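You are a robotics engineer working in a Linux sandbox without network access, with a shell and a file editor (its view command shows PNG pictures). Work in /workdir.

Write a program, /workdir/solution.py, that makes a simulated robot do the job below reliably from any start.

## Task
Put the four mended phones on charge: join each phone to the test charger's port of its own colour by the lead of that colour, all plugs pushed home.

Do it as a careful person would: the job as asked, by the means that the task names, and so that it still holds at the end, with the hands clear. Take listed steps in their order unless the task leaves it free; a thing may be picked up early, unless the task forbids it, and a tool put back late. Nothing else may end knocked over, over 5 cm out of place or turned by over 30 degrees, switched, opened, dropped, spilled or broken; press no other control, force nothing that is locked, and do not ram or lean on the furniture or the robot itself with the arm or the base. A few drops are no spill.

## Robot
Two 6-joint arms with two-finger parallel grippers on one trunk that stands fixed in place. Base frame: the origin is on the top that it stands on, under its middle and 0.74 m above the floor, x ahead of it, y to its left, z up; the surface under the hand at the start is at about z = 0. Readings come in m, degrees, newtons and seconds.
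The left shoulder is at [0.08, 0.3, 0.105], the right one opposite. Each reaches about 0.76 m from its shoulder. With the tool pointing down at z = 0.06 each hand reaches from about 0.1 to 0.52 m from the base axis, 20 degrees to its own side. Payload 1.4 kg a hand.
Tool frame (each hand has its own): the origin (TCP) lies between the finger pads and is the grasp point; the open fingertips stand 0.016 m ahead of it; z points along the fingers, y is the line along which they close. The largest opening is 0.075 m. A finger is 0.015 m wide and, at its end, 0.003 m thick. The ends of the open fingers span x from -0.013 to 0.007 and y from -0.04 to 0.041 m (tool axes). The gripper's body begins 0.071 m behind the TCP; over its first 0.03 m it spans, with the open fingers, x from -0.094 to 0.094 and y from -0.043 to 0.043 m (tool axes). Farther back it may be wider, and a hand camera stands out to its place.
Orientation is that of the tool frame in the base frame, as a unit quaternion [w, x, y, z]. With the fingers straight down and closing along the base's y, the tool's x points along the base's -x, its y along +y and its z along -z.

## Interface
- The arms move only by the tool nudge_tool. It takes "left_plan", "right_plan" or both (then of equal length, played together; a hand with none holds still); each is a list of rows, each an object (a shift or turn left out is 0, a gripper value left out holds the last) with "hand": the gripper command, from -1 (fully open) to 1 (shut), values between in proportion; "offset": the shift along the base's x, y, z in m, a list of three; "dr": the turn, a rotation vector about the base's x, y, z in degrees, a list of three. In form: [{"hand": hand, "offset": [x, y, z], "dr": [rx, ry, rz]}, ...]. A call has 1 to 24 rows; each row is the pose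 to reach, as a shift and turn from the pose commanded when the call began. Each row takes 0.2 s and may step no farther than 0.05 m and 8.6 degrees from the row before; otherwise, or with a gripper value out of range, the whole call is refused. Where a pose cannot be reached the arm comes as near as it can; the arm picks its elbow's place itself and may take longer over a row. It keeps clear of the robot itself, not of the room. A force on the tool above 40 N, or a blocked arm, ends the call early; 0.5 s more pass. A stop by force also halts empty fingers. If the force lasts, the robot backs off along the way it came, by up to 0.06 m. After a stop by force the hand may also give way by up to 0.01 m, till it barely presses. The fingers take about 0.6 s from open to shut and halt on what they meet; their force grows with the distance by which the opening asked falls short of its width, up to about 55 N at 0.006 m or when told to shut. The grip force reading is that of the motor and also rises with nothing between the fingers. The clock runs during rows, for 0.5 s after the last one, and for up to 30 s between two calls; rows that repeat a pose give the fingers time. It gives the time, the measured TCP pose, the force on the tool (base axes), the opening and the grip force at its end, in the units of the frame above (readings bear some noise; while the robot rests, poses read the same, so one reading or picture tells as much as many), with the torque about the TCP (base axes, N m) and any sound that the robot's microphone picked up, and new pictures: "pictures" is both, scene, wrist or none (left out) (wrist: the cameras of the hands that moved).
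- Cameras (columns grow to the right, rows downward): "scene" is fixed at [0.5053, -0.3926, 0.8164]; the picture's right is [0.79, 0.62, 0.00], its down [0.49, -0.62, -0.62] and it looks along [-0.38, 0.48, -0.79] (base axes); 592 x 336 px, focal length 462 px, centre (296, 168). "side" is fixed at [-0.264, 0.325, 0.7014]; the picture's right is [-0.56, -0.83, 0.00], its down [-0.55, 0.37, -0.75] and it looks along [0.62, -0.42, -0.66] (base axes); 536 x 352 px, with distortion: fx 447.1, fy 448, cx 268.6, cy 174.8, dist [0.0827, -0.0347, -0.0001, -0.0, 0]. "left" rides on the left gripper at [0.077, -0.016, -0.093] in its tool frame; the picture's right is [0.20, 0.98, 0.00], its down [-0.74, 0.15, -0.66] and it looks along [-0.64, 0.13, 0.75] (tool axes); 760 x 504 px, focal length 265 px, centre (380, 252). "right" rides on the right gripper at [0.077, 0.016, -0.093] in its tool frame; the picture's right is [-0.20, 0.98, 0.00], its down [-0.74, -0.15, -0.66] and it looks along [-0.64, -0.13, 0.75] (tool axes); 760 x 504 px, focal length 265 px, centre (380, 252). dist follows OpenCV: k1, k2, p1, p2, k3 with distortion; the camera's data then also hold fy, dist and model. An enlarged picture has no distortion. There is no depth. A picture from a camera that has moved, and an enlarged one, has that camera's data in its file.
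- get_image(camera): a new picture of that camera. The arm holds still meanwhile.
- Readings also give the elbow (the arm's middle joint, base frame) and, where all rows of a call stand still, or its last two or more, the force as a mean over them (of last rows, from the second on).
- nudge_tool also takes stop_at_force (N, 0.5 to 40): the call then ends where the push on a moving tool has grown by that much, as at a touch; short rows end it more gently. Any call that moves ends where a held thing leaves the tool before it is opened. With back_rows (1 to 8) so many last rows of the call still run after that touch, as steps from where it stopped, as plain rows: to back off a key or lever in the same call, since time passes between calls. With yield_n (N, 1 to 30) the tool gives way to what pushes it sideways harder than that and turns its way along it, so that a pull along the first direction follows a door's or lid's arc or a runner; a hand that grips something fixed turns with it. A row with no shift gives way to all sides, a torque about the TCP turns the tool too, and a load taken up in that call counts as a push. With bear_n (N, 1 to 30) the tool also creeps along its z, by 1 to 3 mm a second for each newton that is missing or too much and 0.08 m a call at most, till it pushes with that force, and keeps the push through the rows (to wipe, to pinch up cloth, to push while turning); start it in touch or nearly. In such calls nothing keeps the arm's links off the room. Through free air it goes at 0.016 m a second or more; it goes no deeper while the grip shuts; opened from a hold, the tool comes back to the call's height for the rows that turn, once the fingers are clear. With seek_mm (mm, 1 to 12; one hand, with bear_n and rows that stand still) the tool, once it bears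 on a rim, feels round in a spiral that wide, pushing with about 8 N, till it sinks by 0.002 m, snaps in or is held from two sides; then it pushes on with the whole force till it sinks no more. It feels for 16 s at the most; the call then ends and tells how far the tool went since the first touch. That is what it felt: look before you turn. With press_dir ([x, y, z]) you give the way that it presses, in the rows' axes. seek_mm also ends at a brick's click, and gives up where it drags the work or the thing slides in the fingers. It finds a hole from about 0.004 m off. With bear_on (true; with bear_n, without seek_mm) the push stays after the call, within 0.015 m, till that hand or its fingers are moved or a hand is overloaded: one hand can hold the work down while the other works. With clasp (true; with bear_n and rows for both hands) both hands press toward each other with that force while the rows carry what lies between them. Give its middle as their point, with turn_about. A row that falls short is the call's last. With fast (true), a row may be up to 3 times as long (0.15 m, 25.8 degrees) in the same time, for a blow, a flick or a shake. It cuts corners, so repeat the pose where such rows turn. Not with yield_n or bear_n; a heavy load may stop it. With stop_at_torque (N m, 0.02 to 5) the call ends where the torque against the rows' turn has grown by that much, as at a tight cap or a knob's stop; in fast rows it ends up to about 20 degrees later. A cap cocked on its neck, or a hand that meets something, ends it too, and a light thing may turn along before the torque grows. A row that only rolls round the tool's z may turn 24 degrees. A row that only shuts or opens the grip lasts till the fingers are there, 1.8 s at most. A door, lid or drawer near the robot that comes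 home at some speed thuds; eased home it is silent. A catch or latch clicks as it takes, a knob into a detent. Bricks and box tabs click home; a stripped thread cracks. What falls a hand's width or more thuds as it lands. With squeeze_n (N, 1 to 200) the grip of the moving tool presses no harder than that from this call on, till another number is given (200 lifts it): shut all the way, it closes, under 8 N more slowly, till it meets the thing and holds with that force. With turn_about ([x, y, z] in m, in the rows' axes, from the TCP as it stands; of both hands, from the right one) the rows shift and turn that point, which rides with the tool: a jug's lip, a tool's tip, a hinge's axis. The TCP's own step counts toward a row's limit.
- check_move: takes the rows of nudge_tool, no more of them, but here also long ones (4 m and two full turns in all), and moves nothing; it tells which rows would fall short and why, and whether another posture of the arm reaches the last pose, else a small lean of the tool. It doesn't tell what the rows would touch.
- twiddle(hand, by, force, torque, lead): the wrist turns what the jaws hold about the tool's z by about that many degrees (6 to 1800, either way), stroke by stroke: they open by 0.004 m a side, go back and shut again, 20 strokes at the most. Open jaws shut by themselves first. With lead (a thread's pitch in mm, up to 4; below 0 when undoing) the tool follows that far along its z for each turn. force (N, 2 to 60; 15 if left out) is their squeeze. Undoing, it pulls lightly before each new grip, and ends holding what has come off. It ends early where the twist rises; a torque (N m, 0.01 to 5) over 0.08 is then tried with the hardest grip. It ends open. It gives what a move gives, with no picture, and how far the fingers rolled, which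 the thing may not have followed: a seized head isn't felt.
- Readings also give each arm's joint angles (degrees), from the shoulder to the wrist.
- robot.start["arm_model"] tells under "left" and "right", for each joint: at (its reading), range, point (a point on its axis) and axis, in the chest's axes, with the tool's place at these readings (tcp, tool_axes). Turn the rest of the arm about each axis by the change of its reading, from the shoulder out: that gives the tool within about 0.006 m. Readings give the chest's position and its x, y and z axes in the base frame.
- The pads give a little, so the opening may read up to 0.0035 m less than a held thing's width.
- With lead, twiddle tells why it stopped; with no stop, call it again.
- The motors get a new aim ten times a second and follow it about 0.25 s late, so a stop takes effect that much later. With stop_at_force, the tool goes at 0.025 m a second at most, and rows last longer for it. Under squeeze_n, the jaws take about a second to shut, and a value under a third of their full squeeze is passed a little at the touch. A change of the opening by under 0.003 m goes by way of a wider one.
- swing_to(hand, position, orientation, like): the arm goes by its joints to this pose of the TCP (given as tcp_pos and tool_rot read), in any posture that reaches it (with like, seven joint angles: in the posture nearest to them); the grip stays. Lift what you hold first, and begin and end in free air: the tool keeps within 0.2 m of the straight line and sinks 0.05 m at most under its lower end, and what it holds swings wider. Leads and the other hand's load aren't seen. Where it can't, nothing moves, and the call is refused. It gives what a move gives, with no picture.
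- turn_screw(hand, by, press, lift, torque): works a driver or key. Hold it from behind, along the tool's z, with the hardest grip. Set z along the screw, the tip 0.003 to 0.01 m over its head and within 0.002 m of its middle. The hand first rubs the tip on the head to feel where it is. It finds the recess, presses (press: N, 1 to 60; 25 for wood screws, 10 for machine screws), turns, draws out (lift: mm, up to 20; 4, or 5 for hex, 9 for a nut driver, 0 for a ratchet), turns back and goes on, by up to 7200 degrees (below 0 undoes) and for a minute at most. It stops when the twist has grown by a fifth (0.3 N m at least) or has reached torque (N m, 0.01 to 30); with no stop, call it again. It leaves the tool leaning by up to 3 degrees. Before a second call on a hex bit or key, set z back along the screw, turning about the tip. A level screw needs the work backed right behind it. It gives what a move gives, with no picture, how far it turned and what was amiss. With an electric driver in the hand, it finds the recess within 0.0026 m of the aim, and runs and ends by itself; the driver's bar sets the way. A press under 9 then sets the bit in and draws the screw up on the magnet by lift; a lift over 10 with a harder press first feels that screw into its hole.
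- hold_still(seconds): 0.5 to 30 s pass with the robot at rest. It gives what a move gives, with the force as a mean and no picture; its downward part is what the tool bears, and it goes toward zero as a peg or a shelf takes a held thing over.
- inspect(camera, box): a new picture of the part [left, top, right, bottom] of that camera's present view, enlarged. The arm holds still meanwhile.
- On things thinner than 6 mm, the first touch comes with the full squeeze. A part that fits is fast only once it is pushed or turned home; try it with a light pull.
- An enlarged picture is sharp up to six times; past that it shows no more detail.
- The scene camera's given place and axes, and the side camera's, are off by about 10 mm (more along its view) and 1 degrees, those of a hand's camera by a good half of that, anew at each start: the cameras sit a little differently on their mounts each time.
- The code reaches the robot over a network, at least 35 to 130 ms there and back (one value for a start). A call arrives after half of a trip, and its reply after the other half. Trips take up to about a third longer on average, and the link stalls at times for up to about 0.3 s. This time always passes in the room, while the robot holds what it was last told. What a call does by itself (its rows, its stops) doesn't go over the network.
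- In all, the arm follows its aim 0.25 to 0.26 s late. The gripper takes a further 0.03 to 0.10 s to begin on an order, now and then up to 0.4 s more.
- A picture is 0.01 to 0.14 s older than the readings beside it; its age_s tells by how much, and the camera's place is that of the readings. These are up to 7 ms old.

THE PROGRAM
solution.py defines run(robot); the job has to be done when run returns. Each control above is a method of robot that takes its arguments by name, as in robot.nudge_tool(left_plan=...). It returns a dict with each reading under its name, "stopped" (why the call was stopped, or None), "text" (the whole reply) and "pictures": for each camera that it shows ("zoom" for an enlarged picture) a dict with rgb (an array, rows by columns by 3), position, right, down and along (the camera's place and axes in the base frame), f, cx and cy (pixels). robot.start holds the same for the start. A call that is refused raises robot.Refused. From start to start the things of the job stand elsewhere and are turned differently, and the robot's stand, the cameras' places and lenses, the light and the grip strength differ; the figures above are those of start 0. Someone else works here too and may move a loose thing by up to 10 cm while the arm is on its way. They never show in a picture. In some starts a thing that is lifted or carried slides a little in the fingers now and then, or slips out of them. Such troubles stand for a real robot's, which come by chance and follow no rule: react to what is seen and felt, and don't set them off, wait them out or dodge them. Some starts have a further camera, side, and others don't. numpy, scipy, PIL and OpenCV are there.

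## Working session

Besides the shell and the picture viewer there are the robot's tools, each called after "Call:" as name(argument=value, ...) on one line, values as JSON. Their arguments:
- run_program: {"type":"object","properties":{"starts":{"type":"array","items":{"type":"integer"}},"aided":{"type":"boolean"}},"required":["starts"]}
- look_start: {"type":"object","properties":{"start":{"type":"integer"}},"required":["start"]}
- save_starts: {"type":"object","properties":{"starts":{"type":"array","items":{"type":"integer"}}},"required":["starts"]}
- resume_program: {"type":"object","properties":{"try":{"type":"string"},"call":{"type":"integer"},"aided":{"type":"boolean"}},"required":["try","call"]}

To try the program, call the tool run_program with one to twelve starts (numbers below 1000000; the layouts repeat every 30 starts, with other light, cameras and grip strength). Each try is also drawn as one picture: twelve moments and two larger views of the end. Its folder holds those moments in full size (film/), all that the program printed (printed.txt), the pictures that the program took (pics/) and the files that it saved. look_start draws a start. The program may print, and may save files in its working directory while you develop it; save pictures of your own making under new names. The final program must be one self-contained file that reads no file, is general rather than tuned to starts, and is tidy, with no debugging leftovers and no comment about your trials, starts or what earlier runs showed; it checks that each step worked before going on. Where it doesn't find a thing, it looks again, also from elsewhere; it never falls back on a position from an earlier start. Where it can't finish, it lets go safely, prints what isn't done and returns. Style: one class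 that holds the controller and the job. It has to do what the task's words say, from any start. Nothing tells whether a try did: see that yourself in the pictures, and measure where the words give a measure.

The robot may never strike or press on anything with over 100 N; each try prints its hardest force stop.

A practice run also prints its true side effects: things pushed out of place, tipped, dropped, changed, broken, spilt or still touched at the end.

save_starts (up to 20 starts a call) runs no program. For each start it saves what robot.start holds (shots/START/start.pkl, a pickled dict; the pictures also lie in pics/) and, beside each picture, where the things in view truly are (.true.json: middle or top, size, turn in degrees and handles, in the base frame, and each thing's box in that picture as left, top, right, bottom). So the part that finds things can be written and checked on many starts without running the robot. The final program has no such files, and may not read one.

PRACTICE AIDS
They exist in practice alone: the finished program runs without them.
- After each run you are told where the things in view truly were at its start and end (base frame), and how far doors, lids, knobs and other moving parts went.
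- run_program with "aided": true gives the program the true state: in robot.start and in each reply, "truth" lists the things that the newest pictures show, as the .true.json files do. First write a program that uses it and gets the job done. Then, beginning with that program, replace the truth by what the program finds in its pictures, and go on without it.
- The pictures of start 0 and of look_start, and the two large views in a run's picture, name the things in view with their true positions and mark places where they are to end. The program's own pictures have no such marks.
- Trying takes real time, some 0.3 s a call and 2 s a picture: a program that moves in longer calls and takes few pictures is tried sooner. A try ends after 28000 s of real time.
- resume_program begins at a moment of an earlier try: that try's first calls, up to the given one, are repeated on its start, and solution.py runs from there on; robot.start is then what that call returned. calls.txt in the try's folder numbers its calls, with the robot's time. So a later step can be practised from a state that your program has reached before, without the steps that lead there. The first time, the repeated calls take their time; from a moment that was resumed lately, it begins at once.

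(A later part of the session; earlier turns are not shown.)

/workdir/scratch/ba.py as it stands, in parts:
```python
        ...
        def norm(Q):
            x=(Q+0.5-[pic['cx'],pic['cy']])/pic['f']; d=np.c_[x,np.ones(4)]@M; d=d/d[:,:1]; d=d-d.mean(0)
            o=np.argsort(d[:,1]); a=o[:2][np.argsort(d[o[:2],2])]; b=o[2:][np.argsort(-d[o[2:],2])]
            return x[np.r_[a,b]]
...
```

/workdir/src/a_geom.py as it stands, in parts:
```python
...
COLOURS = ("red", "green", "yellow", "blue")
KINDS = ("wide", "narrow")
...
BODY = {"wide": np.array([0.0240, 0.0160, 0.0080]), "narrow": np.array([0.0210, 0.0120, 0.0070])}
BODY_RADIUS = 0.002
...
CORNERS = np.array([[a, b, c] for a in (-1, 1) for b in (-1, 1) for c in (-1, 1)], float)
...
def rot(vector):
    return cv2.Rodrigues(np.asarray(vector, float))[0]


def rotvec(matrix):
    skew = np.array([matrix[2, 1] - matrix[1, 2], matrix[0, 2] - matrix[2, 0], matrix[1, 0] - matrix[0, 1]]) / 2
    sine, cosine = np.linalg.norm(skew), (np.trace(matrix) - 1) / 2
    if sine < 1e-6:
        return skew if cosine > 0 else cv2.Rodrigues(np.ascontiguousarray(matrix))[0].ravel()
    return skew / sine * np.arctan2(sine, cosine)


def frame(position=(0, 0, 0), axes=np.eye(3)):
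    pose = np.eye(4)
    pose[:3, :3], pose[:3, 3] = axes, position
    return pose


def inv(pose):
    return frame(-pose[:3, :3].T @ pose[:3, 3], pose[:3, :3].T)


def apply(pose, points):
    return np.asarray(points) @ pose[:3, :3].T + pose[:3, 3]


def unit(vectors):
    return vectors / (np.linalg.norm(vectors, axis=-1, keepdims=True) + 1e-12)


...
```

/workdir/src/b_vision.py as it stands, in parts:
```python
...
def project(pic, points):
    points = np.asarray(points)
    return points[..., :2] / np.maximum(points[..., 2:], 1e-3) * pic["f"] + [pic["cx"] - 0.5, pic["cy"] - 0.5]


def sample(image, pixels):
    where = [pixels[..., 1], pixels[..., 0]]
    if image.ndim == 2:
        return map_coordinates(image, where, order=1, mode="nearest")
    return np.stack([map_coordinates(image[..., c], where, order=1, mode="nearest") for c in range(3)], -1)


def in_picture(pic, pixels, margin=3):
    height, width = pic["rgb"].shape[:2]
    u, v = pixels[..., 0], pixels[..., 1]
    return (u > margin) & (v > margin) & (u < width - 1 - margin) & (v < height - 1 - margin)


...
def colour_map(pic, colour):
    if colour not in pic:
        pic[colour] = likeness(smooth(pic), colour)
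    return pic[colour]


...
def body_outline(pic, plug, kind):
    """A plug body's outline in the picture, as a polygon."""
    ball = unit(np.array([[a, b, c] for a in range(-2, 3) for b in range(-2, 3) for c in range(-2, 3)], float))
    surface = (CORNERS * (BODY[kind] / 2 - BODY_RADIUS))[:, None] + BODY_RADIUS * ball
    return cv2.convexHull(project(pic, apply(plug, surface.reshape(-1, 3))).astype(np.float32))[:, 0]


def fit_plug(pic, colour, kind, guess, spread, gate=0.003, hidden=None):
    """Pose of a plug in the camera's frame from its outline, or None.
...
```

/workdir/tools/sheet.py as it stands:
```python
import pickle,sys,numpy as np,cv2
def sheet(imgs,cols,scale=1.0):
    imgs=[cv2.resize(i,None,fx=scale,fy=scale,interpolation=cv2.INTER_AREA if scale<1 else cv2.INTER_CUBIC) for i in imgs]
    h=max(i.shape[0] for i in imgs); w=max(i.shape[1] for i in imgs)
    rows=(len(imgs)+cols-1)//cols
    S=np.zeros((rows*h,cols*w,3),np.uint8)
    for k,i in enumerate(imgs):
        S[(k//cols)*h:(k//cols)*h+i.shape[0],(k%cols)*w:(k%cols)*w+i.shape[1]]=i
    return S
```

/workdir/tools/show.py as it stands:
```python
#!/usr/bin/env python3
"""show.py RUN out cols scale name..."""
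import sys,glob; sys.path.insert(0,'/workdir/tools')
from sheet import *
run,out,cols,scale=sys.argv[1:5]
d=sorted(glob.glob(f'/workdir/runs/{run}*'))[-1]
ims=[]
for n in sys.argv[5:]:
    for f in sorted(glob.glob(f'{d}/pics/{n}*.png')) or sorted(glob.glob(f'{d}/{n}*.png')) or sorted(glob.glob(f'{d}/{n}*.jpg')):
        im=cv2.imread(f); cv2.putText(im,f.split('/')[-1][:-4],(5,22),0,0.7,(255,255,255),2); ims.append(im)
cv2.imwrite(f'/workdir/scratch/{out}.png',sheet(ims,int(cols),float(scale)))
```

View /workdir/start0/pics/000_scene.png

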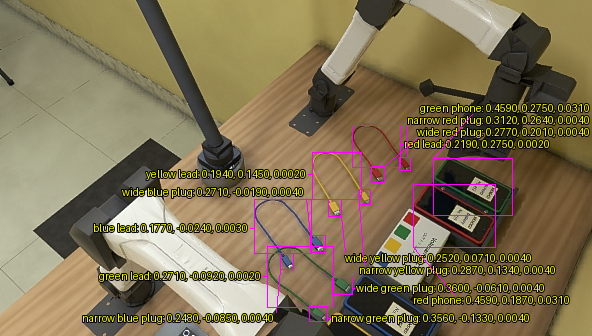

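```bash
cd /workdir && ls runs/009_start0 runs/009_start0/pics runs/009_start1/pics; cat runs/009_start0/printed.txt | head -60; cat scratch/e1.py; ls shots/0 shots/0/pics; cat shots/0/pics/*left.true.json | head -80
```

```text
runs/009_start0:
calls.txt
dev.pkl
film
film.png
pics
printed.txt
solution.py

runs/009_start0/pics:
000_left.json
000_left.png
000_right.json
000_right.png
000_scene.json
000_scene.png
000_side.json
000_side.png
002_zoom.json
002_zoom.png
004_zoom.json
004_zoom.png
005_zoom.json
005_zoom.png
008_zoom.json
008_zoom.png
009_zoom.json
009_zoom.png
012_zoom.json
012_zoom.png
013_zoom.json
013_zoom.png
017_zoom.json
017_zoom.png
019_zoom.json
019_zoom.png
020_zoom.json
020_zoom.png
021_zoom.json
021_zoom.png
024_zoom.json
024_zoom.png
025_zoom.json
025_zoom.png
026_zoom.json
026_zoom.png
028_zoom.json
028_zoom.png
029_zoom.json
029_zoom.png

runs/009_start1/pics:
000_left.json
000_left.png
000_right.json
000_right.png
000_scene.json
000_scene.png
000_side.json
000_side.png
002_zoom.json
002_zoom.png
004_zoom.json
004_zoom.png
005_zoom.json
005_zoom.png
008_zoom.json
008_zoom.png
009_zoom.json
009_zoom.png
012_zoom.json
012_zoom.png
013_zoom.json
013_zoom.png
017_zoom.json
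017_zoom.png
019_zoom.json
019_zoom.png
020_zoom.json
020_zoom.png
023_zoom.json
023_zoom.png
024_zoom.json
024_zoom.png
026_zoom.json
026_zoom.png
027_zoom.json
027_zoom.png
[2] fingers left [[123.52 209.85]
 [610.43 294.85]] [0.1  0.72 0.13] [ 0.06 78.5   0.04]
[5] left True [('red', 'wide'), ('green', 'wide'), ('yellow', 'wide'), ('red', 'narrow'), ('green', 'narrow')]
[8] left True [('red', 'wide'), ('green', 'wide'), ('yellow', 'wide'), ('red', 'narrow'), ('green', 'narrow'), ('blue', 'wide'), ('blue', 'narrow'), ('red', 'narrow'), ('red', 'wide'), ('green', 'wide'), ('yellow', 'wide'), ('blue', 'wide')]
[12] left True [('red', 'wide'), ('green', 'wide'), ('yellow', 'wide'), ('red', 'narrow'), ('green', 'narrow'), ('blue', 'wide'), ('blue', 'narrow'), ('red', 'narrow'), ('red', 'wide'), ('green', 'wide'), ('yellow', 'wide'), ('blue', 'wide'), ('green', 'wide'), ('yellow', 'wide'), ('blue', 'narrow'), ('blue', 'wide'), ('red', 'narrow'), ('green', 'narrow')]
[18] fingers right [[  1.5  218.85]
 [649.22 273.85]] [-21.77   3.36  29.64] [-15.7   73.79 -10.75]
[20] right False [('yellow', 'narrow'), ('blue', 'narrow')]
[23] fingers right [[279.6  102.85]
 [638.11 278.85]] [ -4.   -13.37  -8.04] [-32.16  51.94 -18.86]
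[23] right True [('yellow', 'narrow'), ('blue', 'narrow'), ('yellow', 'narrow'), ('blue', 'narrow'), ('blue', 'wide'), ('red', 'wide'), ('green', 'wide'), ('yellow', 'wide'), ('blue', 'wide')]
[27] right True [('yellow', 'narrow'), ('blue', 'narrow'), ('yellow', 'narrow'), ('blue', 'narrow'), ('blue', 'wide'), ('red', 'wide'), ('green', 'wide'), ('yellow', 'wide'), ('blue', 'wide'), ('yellow', 'narrow'), ('green', 'wide'), ('yellow', 'wide'), ('yellow', 'narrow'), ('blue', 'wide'), ('blue', 'narrow')]
[30] calib 33 [ 1.18  0.55 -1.34 -0.66 -0.2   2.96] [-2.56 -1.52  1.74] [ 1.7   0.25  2.48 -4.76 -0.28  1.37] [-3.39  6.02  6.11] 
 row 0.39060853327864353 -0.7196590461502356 {('blue', 'narrow'): [389.5, -73.2, 31.5], ('blue', 'wide'): [390.0, -2.1, 31.5], ('green', 'narrow'): [394.3, 261.4, 30.6], ('green', 'wide'): [391.2, 68.7, 31.3], ('red', 'narrow'): [392.9, 175.7, 30.9], ('red', 'wide'): [392.1, 104.7, 30.8], ('yellow', 'narrow'): [389.2, -155.8, 30.5], ('yellow', 'wide'): [390.9, 33.3, 31.3]} 
 rms [0.9  0.64 1.35 0.82 0.96 0.5 ]
left d [ 0.13 -0.13  0.64] err [1.36 0.26 0.48] dq [ 0.23 -0.25  0.23 -0.25  0.53  0.42] miss [-0.24 -0.13  0.1  -0.32 -0.11 -0.03]
left d [ 0.21 -1.07  0.72] err [ 0.59  1.93 -2.  ] dq [ 0.15  0.41 -0.66  0.57  0.07 -0.06] miss [-0.06  0.28  0.14 -0.1   0.4  -0.31]
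left d [ 5.22  3.79 -2.81] err [ 0.02 -2.34  1.06] dq [-1.48 -0.01  0.77 -1.58 -1.01 -1.18] miss [ 0.16  0.19 -0.46  0.23 -0.21  0.19]
left d [-1.27 -0.62  0.04] err [ 0.   -0.46  0.05] dq [ 0.4   0.   -0.02  0.23  0.43  0.36] miss [-0.1  -0.   -0.02 -0.02 -0.26  0.16]
left d [-4.65 -0.44 -2.49] err [ 0.38  0.47 -1.21] dq [ 0.81 -0.44  1.02 -0.3   0.54  0.53] miss [-0.1   0.21  0.03 -0.09  0.   -0.01]
left d [12.  0.  0.] err [-1.44 -1.14 -2.08] dq [-1.52  1.69 -1.63 -0.73 -0.65 -1.57] miss [ 0.1   0.28  0.06 -0.02 -0.37  0.01]
left d [-12.   0.   0.] err [-0.58  1.59 -1.44] dq [ 1.73 -2.02  2.14  0.15  1.1   1.78] miss [-0.02  0.11  0.15  0.1   0.17 -0.19]
left d [ 2.73 -1.33  0.7 ] err [ 1.16 -0.56 -0.61] dq [-0.28  0.24 -0.32 -0.37 -0.29 -0.1 ] miss [ 0.07  0.31 -0.14 -0.15  0.27  0.19]
left d [ 3.61  0.38 -2.97] err [-1.2  -0.47  0.11] dq [-0.64  0.65  0.02 -0.87 -0.5  -0.74] miss [ 0.19 -0.01 -0.06  0.28  0.05  0.31]
left d [-0.92 -0.46  0.22] err [ 0.9  -0.57  1.3 ] dq [ 0.21 -0.18  0.16 -0.06  0.11  0.08] miss [ 0.08 -0.16 -0.02 -0.14  0.27  0.37]
left d [-2.02 -0.42 -0.32] err [-0.97 -0.09 -0.51] dq [ 0.22  0.06 -0.11  0.46 -0.15 -0.08] miss [ 0.13  0.04  0.03  0.11 -0.   -0.09]
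left d [12.  0.  0.] err [-0.13 -0.45  0.49] dq [-1.49  1.69 -1.66 -0.64 -0.54 -1.24] miss [ 0.06  0.06 -0.2   0.17 -0.08 -0.33]
left d [-12.   0.   0.] err [ 1.13 -0.08 -0.23] dq [ 1.52 -1.86  1.9   0.44  0.71  1.86] miss [-0.05  0.41 -0.41  0.2   0.1  -0.13]
left d [ 2.99 -2.52  3.03] err [ 0.24  1.54 -1.04] dq [-0.1   0.47 -1.16  0.44 -0.16 -0.02] miss [-0.18 -0.13  0.4  -0.31  0.05 -0.06]
left d [5.38 3.13 1.06] err [-0.72 -1.46 -0.02] dq [-1.17  0.27 -0.49 -0.17 -0.59 -1.25] miss [ 0.27 -0.03  0.07 -0.1   0.08  0.36]
left d [-0.31  1.46  1.96] err [ 2.11 -1.    1.65] dq [-0.14 -0.24 -0.24  0.58 -0.03 -0.24] miss [-0.15  0.03 -0.31 -0.16 -0.09 -0.02]
left d [3.6  2.63 0.71] err [-0.68 -0.48 -0.03] dq [-0.78  0.46 -0.72  0.4  -0.28 -0.88] miss [ 0.01 -0.01 -0.03  0.08 -0.28 -0.22]
left d [12.  0.  0.] err [-0.03  0.21  0.71] dq [-1.27  1.86 -1.9  -0.39 -0.24 -1.  ] miss [-0.19  0.04 -0.28  0.32 -0.39 -0.39]
left d [-12.   0.   0.] err [-0.77  0.68 -0.48] dq [ 1.54 -1.99  2.14  0.18  0.94  1.7 ] miss [0.   0.03 0.01 0.25 0.07 0.32]
left d [ 1.39 -2.37 -1.32] err [ 0.17 -0.05  0.33] dq [ 0.16  0.43 -0.08 -0.59  0.   -0.16] miss [-0.06 -0.01 -0.07  0.06 -0.07  0.13]
left d [-1.75 -4.68  6.96] err [-0.03  1.22 -1.41] dq [ 0.91  0.12 -1.78  1.95  0.4   0.69] miss [-0.12  0.03  0.26 -0.15  0.06  0.04]
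left d [-0.5   0.33 -0.26] err [1.72 0.39 0.3 ] dq [-0.03 -0.26  0.37 -0.3  -0.12 -0.18] miss [-0.23  0.23 -0.31  0.04 -0.05 -0.26]
left d [3.17 2.64 1.27] err [ 0.82 -0.86  1.04] dq [-0.78  0.   -0.26 -0.02 -0.36 -0.71] miss [ 0.03 -0.   -0.17 -0.05  0.04  0.09]
left d [12.  0.  0.] err [-2.25  1.76 -0.66] dq [-1.38  2.09 -2.27 -0.01 -0.59 -1.39] miss [ 0.15 -0.41  0.58  0.04  0.29  0.09]
[[-0.49 -1.41 -1.19 -1.12 -0.72 -0.77]
 [ 0.43  0.88  1.11  0.7   0.71  0.73]]
right d [ 1.   -0.62  1.82] err [-0.59 -0.19 -3.61] dq [ 0.11  1.14 -1.86  2.09  0.68  0.53] miss [ 0.11  0.44  0.27 -0.2   0.17  0.35]
right d [-2.64 -1.32  1.87] err [-0.33  0.54 -2.1 ] dq [ 0.1  -1.07  0.74 -0.11 -0.09 -0.15] miss [-0.09  0.26  0.13 -0.23 -0.38 -0.15]
right d [0.2  8.01 0.75] err [ 0.28 -1.01 -0.88] dq [ 1.32  1.13 -1.25  0.36  0.86  1.35] miss [-0.07  0.18 -0.03  0.09  0.16 -0.02]
right d [-0.63 -0.38 -1.09] err [ 1.19 -1.4   0.16] dq [-0.07 -0.35  0.66 -0.6  -0.21 -0.11] miss [-0.28  0.28 -0.4   0.42  0.07  0.08]
right d [-2.56  1.26  1.16] err [ 0.6   0.03 -1.77] dq [ 0.44 -0.54  0.33 -0.04 -0.01  0.08] miss [-0.09  0.26  0.12 -0.27 -0.01  0.18]
right d [12.  0.  0.] err [-1.11  0.81 -0.68] dq [-1.53  1.72 -1.65 -0.71 -0.62 -1.76] miss [ 0.12  0.01  0.1  -0.01 -0.16  0.16]
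right d [-12.   0.   0.] err [ 0.52 -1.2  -0.52] dq [ 1.67 -1.82  1.81  0.49  0.86  1.59] miss [-0.11  0.    0.13 -0.1   0.15 -0.16]
right d [-1.47  0.5   2.06] err [-0.65  1.24 -0.17] dq [ 0.15 -0.31 -0.18  0.47 -0.14  0.2 ] miss [ 0.18 -0.09  0.16 -0.2  -0.04  0.28]
right d [ 0.64 -2.34 -5.36] err [-0.5  -1.57 -2.86] dq [-0.34  0.13  1.08 -1.15 -0.02 -0.44] miss [-0.02  0.14  0.46 -0.28  0.19 -0.09]
right d [-1.4   0.5   0.99] err [-0.04  0.94  0.26] dq [ 0.14 -0.48  0.3  -0.1  -0.14  0.2 ] miss [ 0.12  0.05 -0.09 -0.04 -0.02 -0.15]
right d [-0.33 -2.15  1.75] err [-0.93 -1.47 -1.29] dq [-0.25 -0.4  -0.03  0.46 -0.03  0.03] miss [-0.01  0.27 -0.13  0.48  0.1  -0.04]
right d [12.  0.  0.] err [0.71 1.51 1.66] dq [-1.64  1.27 -1.03 -1.39 -0.75 -1.58] miss [ 0.05 -0.1  -0.18 -0.12 -0.13 -0.18]
right d [-12.   0.   0.] err [1.34 0.4  1.25] dq [ 1.64 -1.47  1.29  1.13  0.79  1.84] miss [-0.14 -0.17 -0.01 -0.23 -0.02  0.25]
right d [ 0.22 -0.15  0.4 ] err [ 0.06 -1.   -0.24] dq [-0.03  0.33 -0.53  0.54 -0.04 -0.42] miss [-0.16 -0.22  0.3  -0.18 -0.04  0.08]
right d [ 2.78 -3.03  5.68] err [0.19 0.28 1.76] dq [-0.8  -0.23 -1.08  1.1  -0.34 -1.02] miss [ 0.   -0.02 -0.38  0.38 -0.02  0.01]
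right d [0.73 0.84 1.16] err [-0.6   0.85 -0.04] dq [ 0.04  0.22 -0.49  0.3   0.04  0.03] miss [ 0.27 -0.09  0.15 -0.17  0.16 -0.07]
right d [1.58 1.69 0.15] err [ 0.08 -1.02 -0.25] dq [-0.02  0.62 -0.71  0.27 -0.06  0.31] miss [-0.13 -0.18  0.26 -0.13  0.04  0.18]
right d [12.  0.  0.] err [-0.06 -0.28 -0.06] dq [-1.55  1.87 -1.83 -0.53 -0.7  -1.82] miss [-0.08  0.09 -0.13  0.16 -0.12 -0.19]
right d [-12.   0.   0.] err [ 1.33 -0.52  1.31] dq [ 1.57 -1.96  1.96  0.37  0.72  1.64] miss [-0.25  0.34 -0.72  0.6  -0.08 -0.13]
def experiment(job):
    job.survey()
    rng=np.random.default_rng(0)
    for hand in HANDS:
        side=job.arms[hand]['side']
        base=frame([0.33,0.1*side,0.08],hand_axes(0,30)); job.go(hand,base)
        for k in range(24):
            d=rng.normal(size=3)*[0.001,0.002,0.004][k%3]
            if k%6==5: d=np.array([0.012,0,0])
            if k%6==0 and k: d=np.array([-0.012,0,0])
            T=frame(job.tool(hand)[:3,3]+d,base[:3,:3]); q0=job.arms[hand]['q']; qd=job.solve(hand,T)
            job.go(hand,T,step=0.0015,least=4); E=job.tool(hand)
            print(hand,'d',d*1e3,'err',(apply(E,TIP)-apply(T,TIP))*1e3,'dq',np.degrees(qd-q0),'miss',np.degrees(job.arms[hand]['q']-qd))
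        print(np.degrees(job.arms[hand]['edges']))
        job.park(hand)
shots/0:
pics
start.pkl

shots/0/pics:
000_left.json
000_left.png
000_left.true.json
000_right.json
000_right.png
000_right.true.json
000_scene.json
000_scene.png
000_scene.true.json
000_side.json
000_side.png
000_side.true.json
{"time_s": 0.0, "things": [{"name": "green lead", "centre": [0.271, -0.092, 0.002], "corners": [[0.228, -0.116, 0.002], [0.339, -0.132, 0.004], [0.341, -0.06, 0.004], [0.228, -0.063, 0.002]], "top_z": 0.005}, {"name": "wide green plug", "centre": [0.36, -0.061, 0.004], "size": [0.016, 0.008, 0.042], "yaw": -93.0, "tilt": 90, "foot_top_z": [0.0, 0.008]}, {"name": "narrow green plug", "centre": [0.356, -0.133, 0.004], "size": [0.012, 0.007, 0.038], "yaw": -93.0, "tilt": 90, "foot_top_z": [0.0, 0.007]}, {"name": "red lead", "centre": [0.219, 0.275, 0.002], "corners": [[0.17, 0.274, 0.002], [0.26, 0.21, 0.004], [0.297, 0.272, 0.004], [0.19, 0.318, 0.002]], "top_z": 0.005}, {"name": "wide red plug", "centre": [0.277, 0.201, 0.004], "size": [0.016, 0.008, 0.042], "yaw": -119.0, "tilt": 90, "foot_top_z": [0.0, 0.008]}, {"name": "narrow red plug", "centre": [0.312, 0.264, 0.004], "size": [0.012, 0.007, 0.038], "yaw": -119.0, "tilt": 90, "foot_top_z": [0.0, 0.007], "box": [349, 0, 382, 27]}, {"name": "blue lead", "centre": [0.177, -0.024, 0.003], "corners": [[0.124, -0.032, 0.002], [0.232, -0.08, 0.005], [0.253, -0.013, 0.004], [0.141, 0.013, 0.002]], "top_z": 0.006}, {"name": "wide blue plug", "centre": [0.271, -0.019, 0.004], "size": [0.016, 0.008, 0.042], "yaw": -110.0, "tilt": 90, "foot_top_z": [0.0, 0.008]}, {"name": "narrow blue plug", "centre": [0.248, -0.085, 0.004], "size": [0.012, 0.007, 0.038], "yaw": -109.0, "tilt": 87, "foot_top_z": [0.0, 0.009]}, {"name": "yellow lead",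 "centre": [0.194, 0.145, 0.002], "corners": [[0.142, 0.153, 0.002], [0.235, 0.08, 0.004], [0.273, 0.142, 0.004], [0.166, 0.189, 0.002]], "top_z": 0.005}, {"name": "wide yellow plug", "centre": [0.252, 0.071, 0.004], "size": [0.016, 0.008, 0.042], "yaw": -120.0, "tilt": 90, "foot_top_z": [0.0, 0.008]}, {"name": "narrow yellow plug", "centre": [0.287, 0.134, 0.004], "size": [0.012, 0.007, 0.038], "yaw": -120.0, "tilt": 90, "foot_top_z": [0.0, 0.007]}, {"name": "green phone", "centre": [0.459, 0.275, 0.031], "size": [0.072, 0.148, 0.014], "yaw": -90.0, "tilt": 0, "foot_top_z": [0.024, 0.038], "box": [296, 128, 409, 290]}, {"name": "large camera", "centre": [0.365, -0.309, 0.016], "size": [0.015, 0.015, 0.006], "yaw": -86.0, "tilt": 0, "foot_top_z": [0.013, 0.019]}, {"name": "logic board", "centre": [0.365, -0.365, 0.015], "size": [0.034, 0.036, 0.004], "yaw": -86.0, "tilt": 0, "foot_top_z": [0.013, 0.017]}, {"name": "red phone", "centre": [0.459, 0.187, 0.031], "size": [0.072, 0.148, 0.014], "yaw": -90.0, "tilt": 0, "foot_top_z": [0.024, 0.038], "box": [159, 88, 285, 266]}]}
```

```bash
cd /workdir && python3 tools/show.py 009_start0 a 3 0.66 000_left 000_right 002 004 005 008 017 021 019
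```

```text
(no output)
```

View /workdir/scratch/a.png

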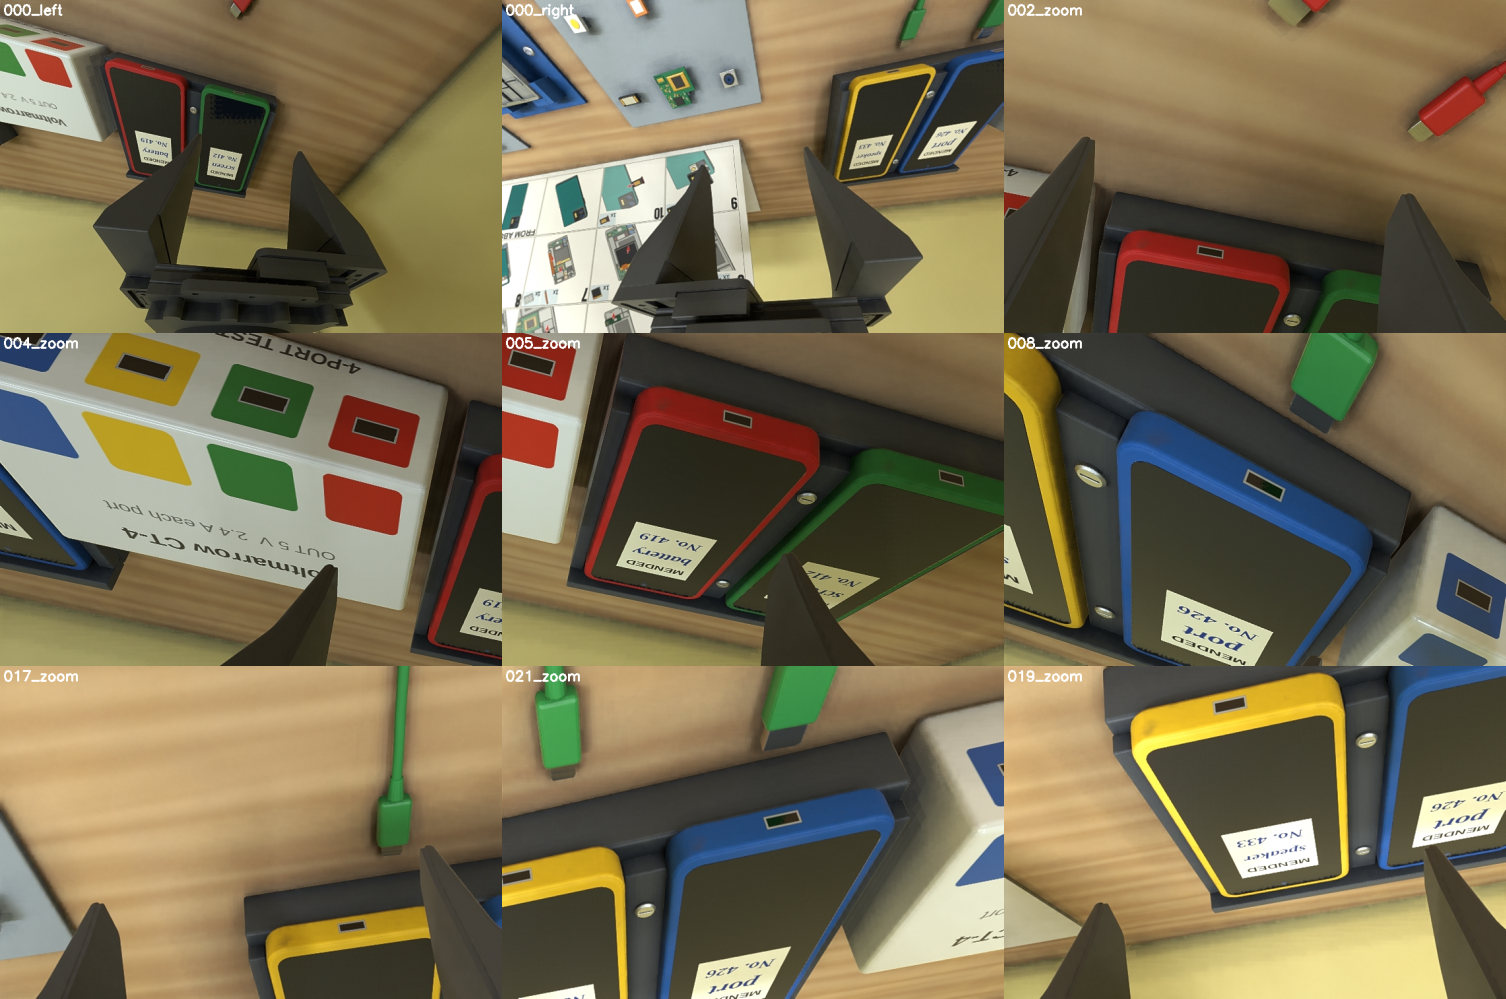

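```bash
cd /workdir && cat >> src/b_vision.py <<'EOF'


def match_plug(pic, colour, place, turns, kinds, slack=0.007, hidden=None):
    """The plug that best explains a coloured patch near a place: (score, kind, pose in the camera's frame).

    turns: the axes, in the camera's frame, that the plug may have.
    """
    cell, half = 0.0005, 48
    reach = half + int(slack / cell)
    along = unit(place)
    right = unit(np.cross([0, 1, 0], along))
    view = np.array([right, np.cross(along, right)])
    grid = np.arange(-reach, reach + 1) * cell
    pixels = project(pic, place + grid[None, :, None] * view[0] + grid[:, None, None] * view[1])
    patch = np.clip((sample(colour_map(pic, colour), pixels) - 0.5) * 5, -1, 1) * in_picture(pic, pixels)
    if hidden is not None:
        patch *= 1 - sample(hidden.astype(np.float32), pixels)
    best = (-1.0, None, None)
    for kind in kinds:
        for axes in turns:
            def flat(points):
                return np.round((np.asarray(points) @ axes.T @ view.T / cell + half) * 16).astype(np.int32)

            hull = cv2.convexHull(flat(CORNERS * (BODY[kind] / 2 - BODY_RADIUS)))
            tail = flat([[-BODY[kind][0] / 2 - 0.001, 0, 0], [-BODY[kind][0] / 2 - 0.008, 0, 0]])
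            mould = np.zeros((2 * half + 1,) * 2, np.float32)
            cv2.polylines(mould, [hull], True, -1, int(2 * (BODY_RADIUS + 0.003) / cell), shift=4)
            cv2.polylines(mould, [tail], False, 0, int(0.008 / cell), shift=4)
            cv2.polylines(mould, [tail], False, 2, int(0.003 / cell), shift=4)
            cv2.polylines(mould, [hull], True, 1, int(2 * BODY_RADIUS / cell), shift=4)
            cv2.fillConvexPoly(mould, hull, 1, shift=4)
            scores = cv2.matchTemplate(patch.astype(np.float32), mould, cv2.TM_CCORR) / np.abs(mould).sum()
            _, score, _, corner = cv2.minMaxLoc(scores)
            if score > best[0]:
                best = (score, kind, frame(place + (np.array(corner) - reach + half) * cell @ view, axes))
    return best


def thick_patches(pic, colour, hidden):
    """Places on the table where a colour shows broader than a cable."""
    x, y = np.meshgrid(np.arange(0.05, 0.50, 0.001), np.arange(-0.50, 0.55, 0.001))
    table = np.stack([x, y, np.full_like(x, 0.004)], -1)
    points = apply(inv(pic["pose"]), table)
    pixels = project(pic, points)
    seen = in_picture(pic, pixels) & (points[..., 2] > 0.03)
    seen &= np.linalg.norm(table - pic["pose"][:3, 3], axis=-1) < 2.2 * pic["pose"][2, 3]
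    mask = np.zeros(x.shape, np.uint8)
    mask[seen] = sample(colour_map(pic, colour) * ~hidden, pixels[seen]) > 0.5
    mask = cv2.morphologyEx(mask, cv2.MORPH_OPEN, cv2.getStructuringElement(cv2.MORPH_ELLIPSE, (7, 7)))
    count, labels, stats, _ = cv2.connectedComponentsWithStats(mask)
    places = []
    for k in range(1, count):
        if 60 < stats[k, 4] < 2500:
            cells = table[labels == k]
            long = np.linalg.svd(cells - cells.mean(0), full_matrices=False)[2][0]
            ends = (-0.012, 0, 0.012) if stats[k, 4] > 700 else (0,)
            places += [cells.mean(0) + long * end for end in ends]
    return places
EOF
cat > scratch/t2.py <<'EOF'
import sys,pickle,time,json,glob; sys.path.insert(0,'/workdir/tools')
from sheet import *
exec(open('/workdir/src/a_geom.py').read()); exec(open('/workdir/src/b_vision.py').read())
np.set_printoptions(precision=1,suppress=True,linewidth=170)
out=[]
for run in ['009_start0','009_start1']:
  D=pickle.load(open(f'/workdir/runs/{run}/dev.pkl','rb'))
  for i,pic in enumerate(D['pics']):
    pic={k:v for k,v in pic.items()}
    img=pic['rgb'][...,::-1].copy(); any_=False
    for c in COLOURS:
        t=time.time()
        for pl in thick_patches(pic,c,np.zeros(pic['rgb'].shape[:2],bool)):
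            if pl[0]>0.40: continue
            C=inv(pic['pose'])
            s,kind,pose=match_plug(pic,c,apply(C,pl),[C[:3,:3]@rot([0,0,a]) for a in np.radians(np.arange(0,360,8))],KINDS)
            t1=time.time()
            if s<0.5: print(run,i,c,'low',s); continue
            f=fit_plug(pic,c,kind,pose,np.array([.01,.01,.01,4,4,10]))
            W=pic['pose']@(f['pose'] if f else pose)
            print(run,i,c,kind,round(s,2),W[:3,3]*1e3,np.degrees(rotvec(W[:3,:3])),f and (round(f['share'],2),round(f['strain'],2)),round(t1-t,2),round(time.time()-t1,2))
            cv2.polylines(img,[(body_outline(pic,pose,kind)*16).astype(np.int32)],True,(255,0,255),1,cv2.LINE_AA,4)
            if f: cv2.polylines(img,[(body_outline(pic,f['pose'],kind)*16).astype(np.int32)],True,(255,255,255),1,cv2.LINE_AA,4)
            u=project(pic,pose[:3,3]).astype(int); P=cv2.copyMakeBorder(img,120,120,120,120,0); out.append(P[u[1]:u[1]+240,u[0]:u[0]+240])
cv2.imwrite('/workdir/scratch/a.png',sheet(out,4,1.5))
EOF
python3 scratch/t2.py
```

```text
009_start0 0 red narrow 0.95 [310.9 264.4   7.9] [ -4.9   2.8 -32.2] (np.float64(0.83), np.float64(1.47)) 0.24 0.08
009_start0 1 yellow low 0.44155165553092957
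009_start0 3 green narrow 0.69 [357.5 -47.4   4. ] [  0.  -0. -16.] None 0.18 0.1
009_start0 5 red narrow 0.51 [395.1 114.4   8.1] [ -2.1   1.7 143.1] (np.float64(0.3), np.float64(0.7)) 0.18 0.2
009_start0 5 green narrow 0.52 [386.2  79.1  11.6] [-1.8  0.3 84.7] (np.float64(0.38), np.float64(1.71)) 0.18 0.1
009_start0 5 yellow low 0.4820818305015564
009_start0 5 blue low 0.460065096616745
009_start0 6 red low 0.4950259327888489
009_start0 7 green narrow 0.92 [ 359.6 -143.1    2. ] [-4.2 -3.8 -6.1] (np.float64(0.81), np.float64(1.46)) 0.17 0.11
009_start0 9 green low 0.4154024124145508
009_start0 10 green narrow 0.91 [ 354.1 -144.7    6.2] [-1.5 -0.5 -4.5] (np.float64(0.96), np.float64(0.65)) 0.18 0.09
009_start0 10 green wide 0.55 [358.3 -73.5   4.7] [-2.7  2.7 -4.9] (np.float64(0.57), np.float64(1.13)) 0.36 0.07
009_start0 11 green wide 0.84 [364.4 -82.1  14.3] [-3.8  2.5 -3.9] (np.float64(0.84), np.float64(1.59)) 0.18 0.09
009_start0 11 green wide 0.88 [364.4 -82.1  14.3] [-3.8  2.5 -3.9] (np.float64(0.84), np.float64(2.12)) 0.36 0.08
009_start0 11 green wide 0.82 [364.4 -82.2  14.3] [-3.8  2.5 -3.9] (np.float64(0.84), np.float64(2.79)) 0.51 0.09
009_start0 12 green narrow 0.69 [ 352.6 -161.5   29. ] [  2.2   1.7 178.2] (np.float64(0.76), np.float64(4.79)) 0.15 0.07
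009_start0 12 green wide 0.9 [ 373.6 -200.4    5.8] [ 4.8 -1.6  3.4] (np.float64(0.87), np.float64(1.73)) 0.3 0.05
009_start0 12 green wide 0.91 [ 373.6 -200.6    5.7] [ 4.8 -1.6  3.5] (np.float64(0.88), np.float64(1.57)) 0.43 0.06
009_start0 12 green wide 0.71 [359.4 -94.   23.4] [-3.9  2.4 -3.7] (np.float64(0.82), np.float64(2.84)) 0.57 0.07
009_start0 12 green wide 0.75 [359.5 -94.   23.4] [-3.9  2.4 -3.7] (np.float64(0.83), np.float64(3.51)) 0.73 0.07
009_start0 12 green wide 0.72 [359.5 -94.   23.3] [-4.   2.4 -3.7] (np.float64(0.82), np.float64(4.37)) 0.88 0.08
009_start0 14 green narrow 0.79 [ 358.4 -153.6   13.2] [-2.7  3.7 -5.1] (np.float64(0.68), np.float64(1.84)) 0.18 0.11
009_start0 15 green narrow 0.94 [ 358.3 -154.3   13.9] [-3.2  3.7 -5.4] (np.float64(0.81), np.float64(1.88)) 0.18 0.08
009_start0 15 green wide 0.93 [365.9 -80.    9.9] [ 0.5  4.8 -4. ] (np.float64(0.86), np.float64(1.82)) 0.35 0.09
009_start0 15 green wide 0.93 [365.9 -80.1   9.9] [ 0.4  4.8 -4. ] (np.float64(0.86), np.float64(1.55)) 0.53 0.09
009_start0 15 green wide 0.62 [363.6 -78.7   9.2] [  2.7  -1.5 171.8] (np.float64(0.44), np.float64(1.5)) 0.7 0.08
009_start1 0 red wide 0.94 [374.3 217.6   4.1] [-0.1  0.4 33.8] (np.float64(0.92), np.float64(0.21)) 0.2 0.09
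009_start1 0 red narrow 0.94 [333.8 277.4   5.6] [-0.2 -1.9 32.9] (np.float64(0.92), np.float64(0.48)) 0.36 0.06
009_start1 1 yellow low 0.41103145480155945
009_start1 2 red wide 0.76 [376.4 219.   -1. ] [ 0.4  0.4 32.8] (np.float64(0.8), np.float64(0.59)) 0.14 0.06
009_start1 3 green wide 0.87 [390.3 -18.5  -1.3] [  0.6   2.  -38.4] (np.float64(0.93), np.float64(0.99)) 0.18 0.08
009_start1 4 yellow narrow 0.93 [368.7  96.1   5.1] [ -3.3   2.4 -26.9] (np.float64(0.89), np.float64(1.15)) 0.17 0.1
009_start1 4 yellow narrow 0.7 [368.6  95.9   5.3] [  3.4   4.8 153.1] (np.float64(0.81), np.float64(1.61)) 0.37 0.13
009_start1 4 yellow low 0.3979051113128662
009_start1 5 yellow narrow 0.53 [345.4  34.4   3. ] [ -0.  -0. -80.] None 0.13 0.06
009_start1 5 yellow narrow 0.82 [366.  100.3   4.9] [ -0.6   0.3 -25.9] (np.float64(0.87), np.float64(0.31)) 0.26 0.04
009_start1 6 red narrow 0.64 [375.3 217.8   4. ] [ 0. -0. 48.] None 0.13 0.09
009_start1 7 blue wide 0.88 [ 367.6 -217.2    1.8] [-2.2  4.8 25.7] (np.float64(0.77), np.float64(1.37)) 0.17 0.1
009_start1 8 blue narrow 0.85 [ 398.6 -275.5   -2.4] [ 2.5  3.7 27.4] (np.float64(0.87), np.float64(1.59)) 0.13 0.06
009_start1 8 blue low 0.328086793422699
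009_start1 9 green low 0.35645875334739685
009_start1 10 green narrow 0.86 [ 361.2 -107.9   -6.7] [ -3.8  -7.  -36. ] (np.float64(0.66), np.float64(2.73)) 0.13 0.1
009_start1 10 green wide 0.78 [404.5 -45.4  -6.2] [ -4.7  -1.8 -38.7] (np.float64(0.94), np.float64(2.04)) 0.31 0.06
009_start1 11 yellow low 0.34357500076293945
009_start1 12 blue low 0.46343794465065
009_start1 13 green narrow 0.92 [374.9 -56.3   3.4] [ 11.6  -0.6 -39. ] (np.float64(0.89), np.float64(2.98)) 0.13 0.1
009_start1 13 green narrow 0.68 [374.9 -56.3   3.4] [ 11.6  -0.6 -39. ] (np.float64(0.89), np.float64(3.02)) 0.3 0.1
009_start1 13 green low 0.4057563245296478
009_start1 13 yellow narrow 0.68 [334.1  -2.6   6.3] [  7.4   2.4 -26.7] (np.float64(0.64), np.float64(2.39)) 0.13 0.08
```

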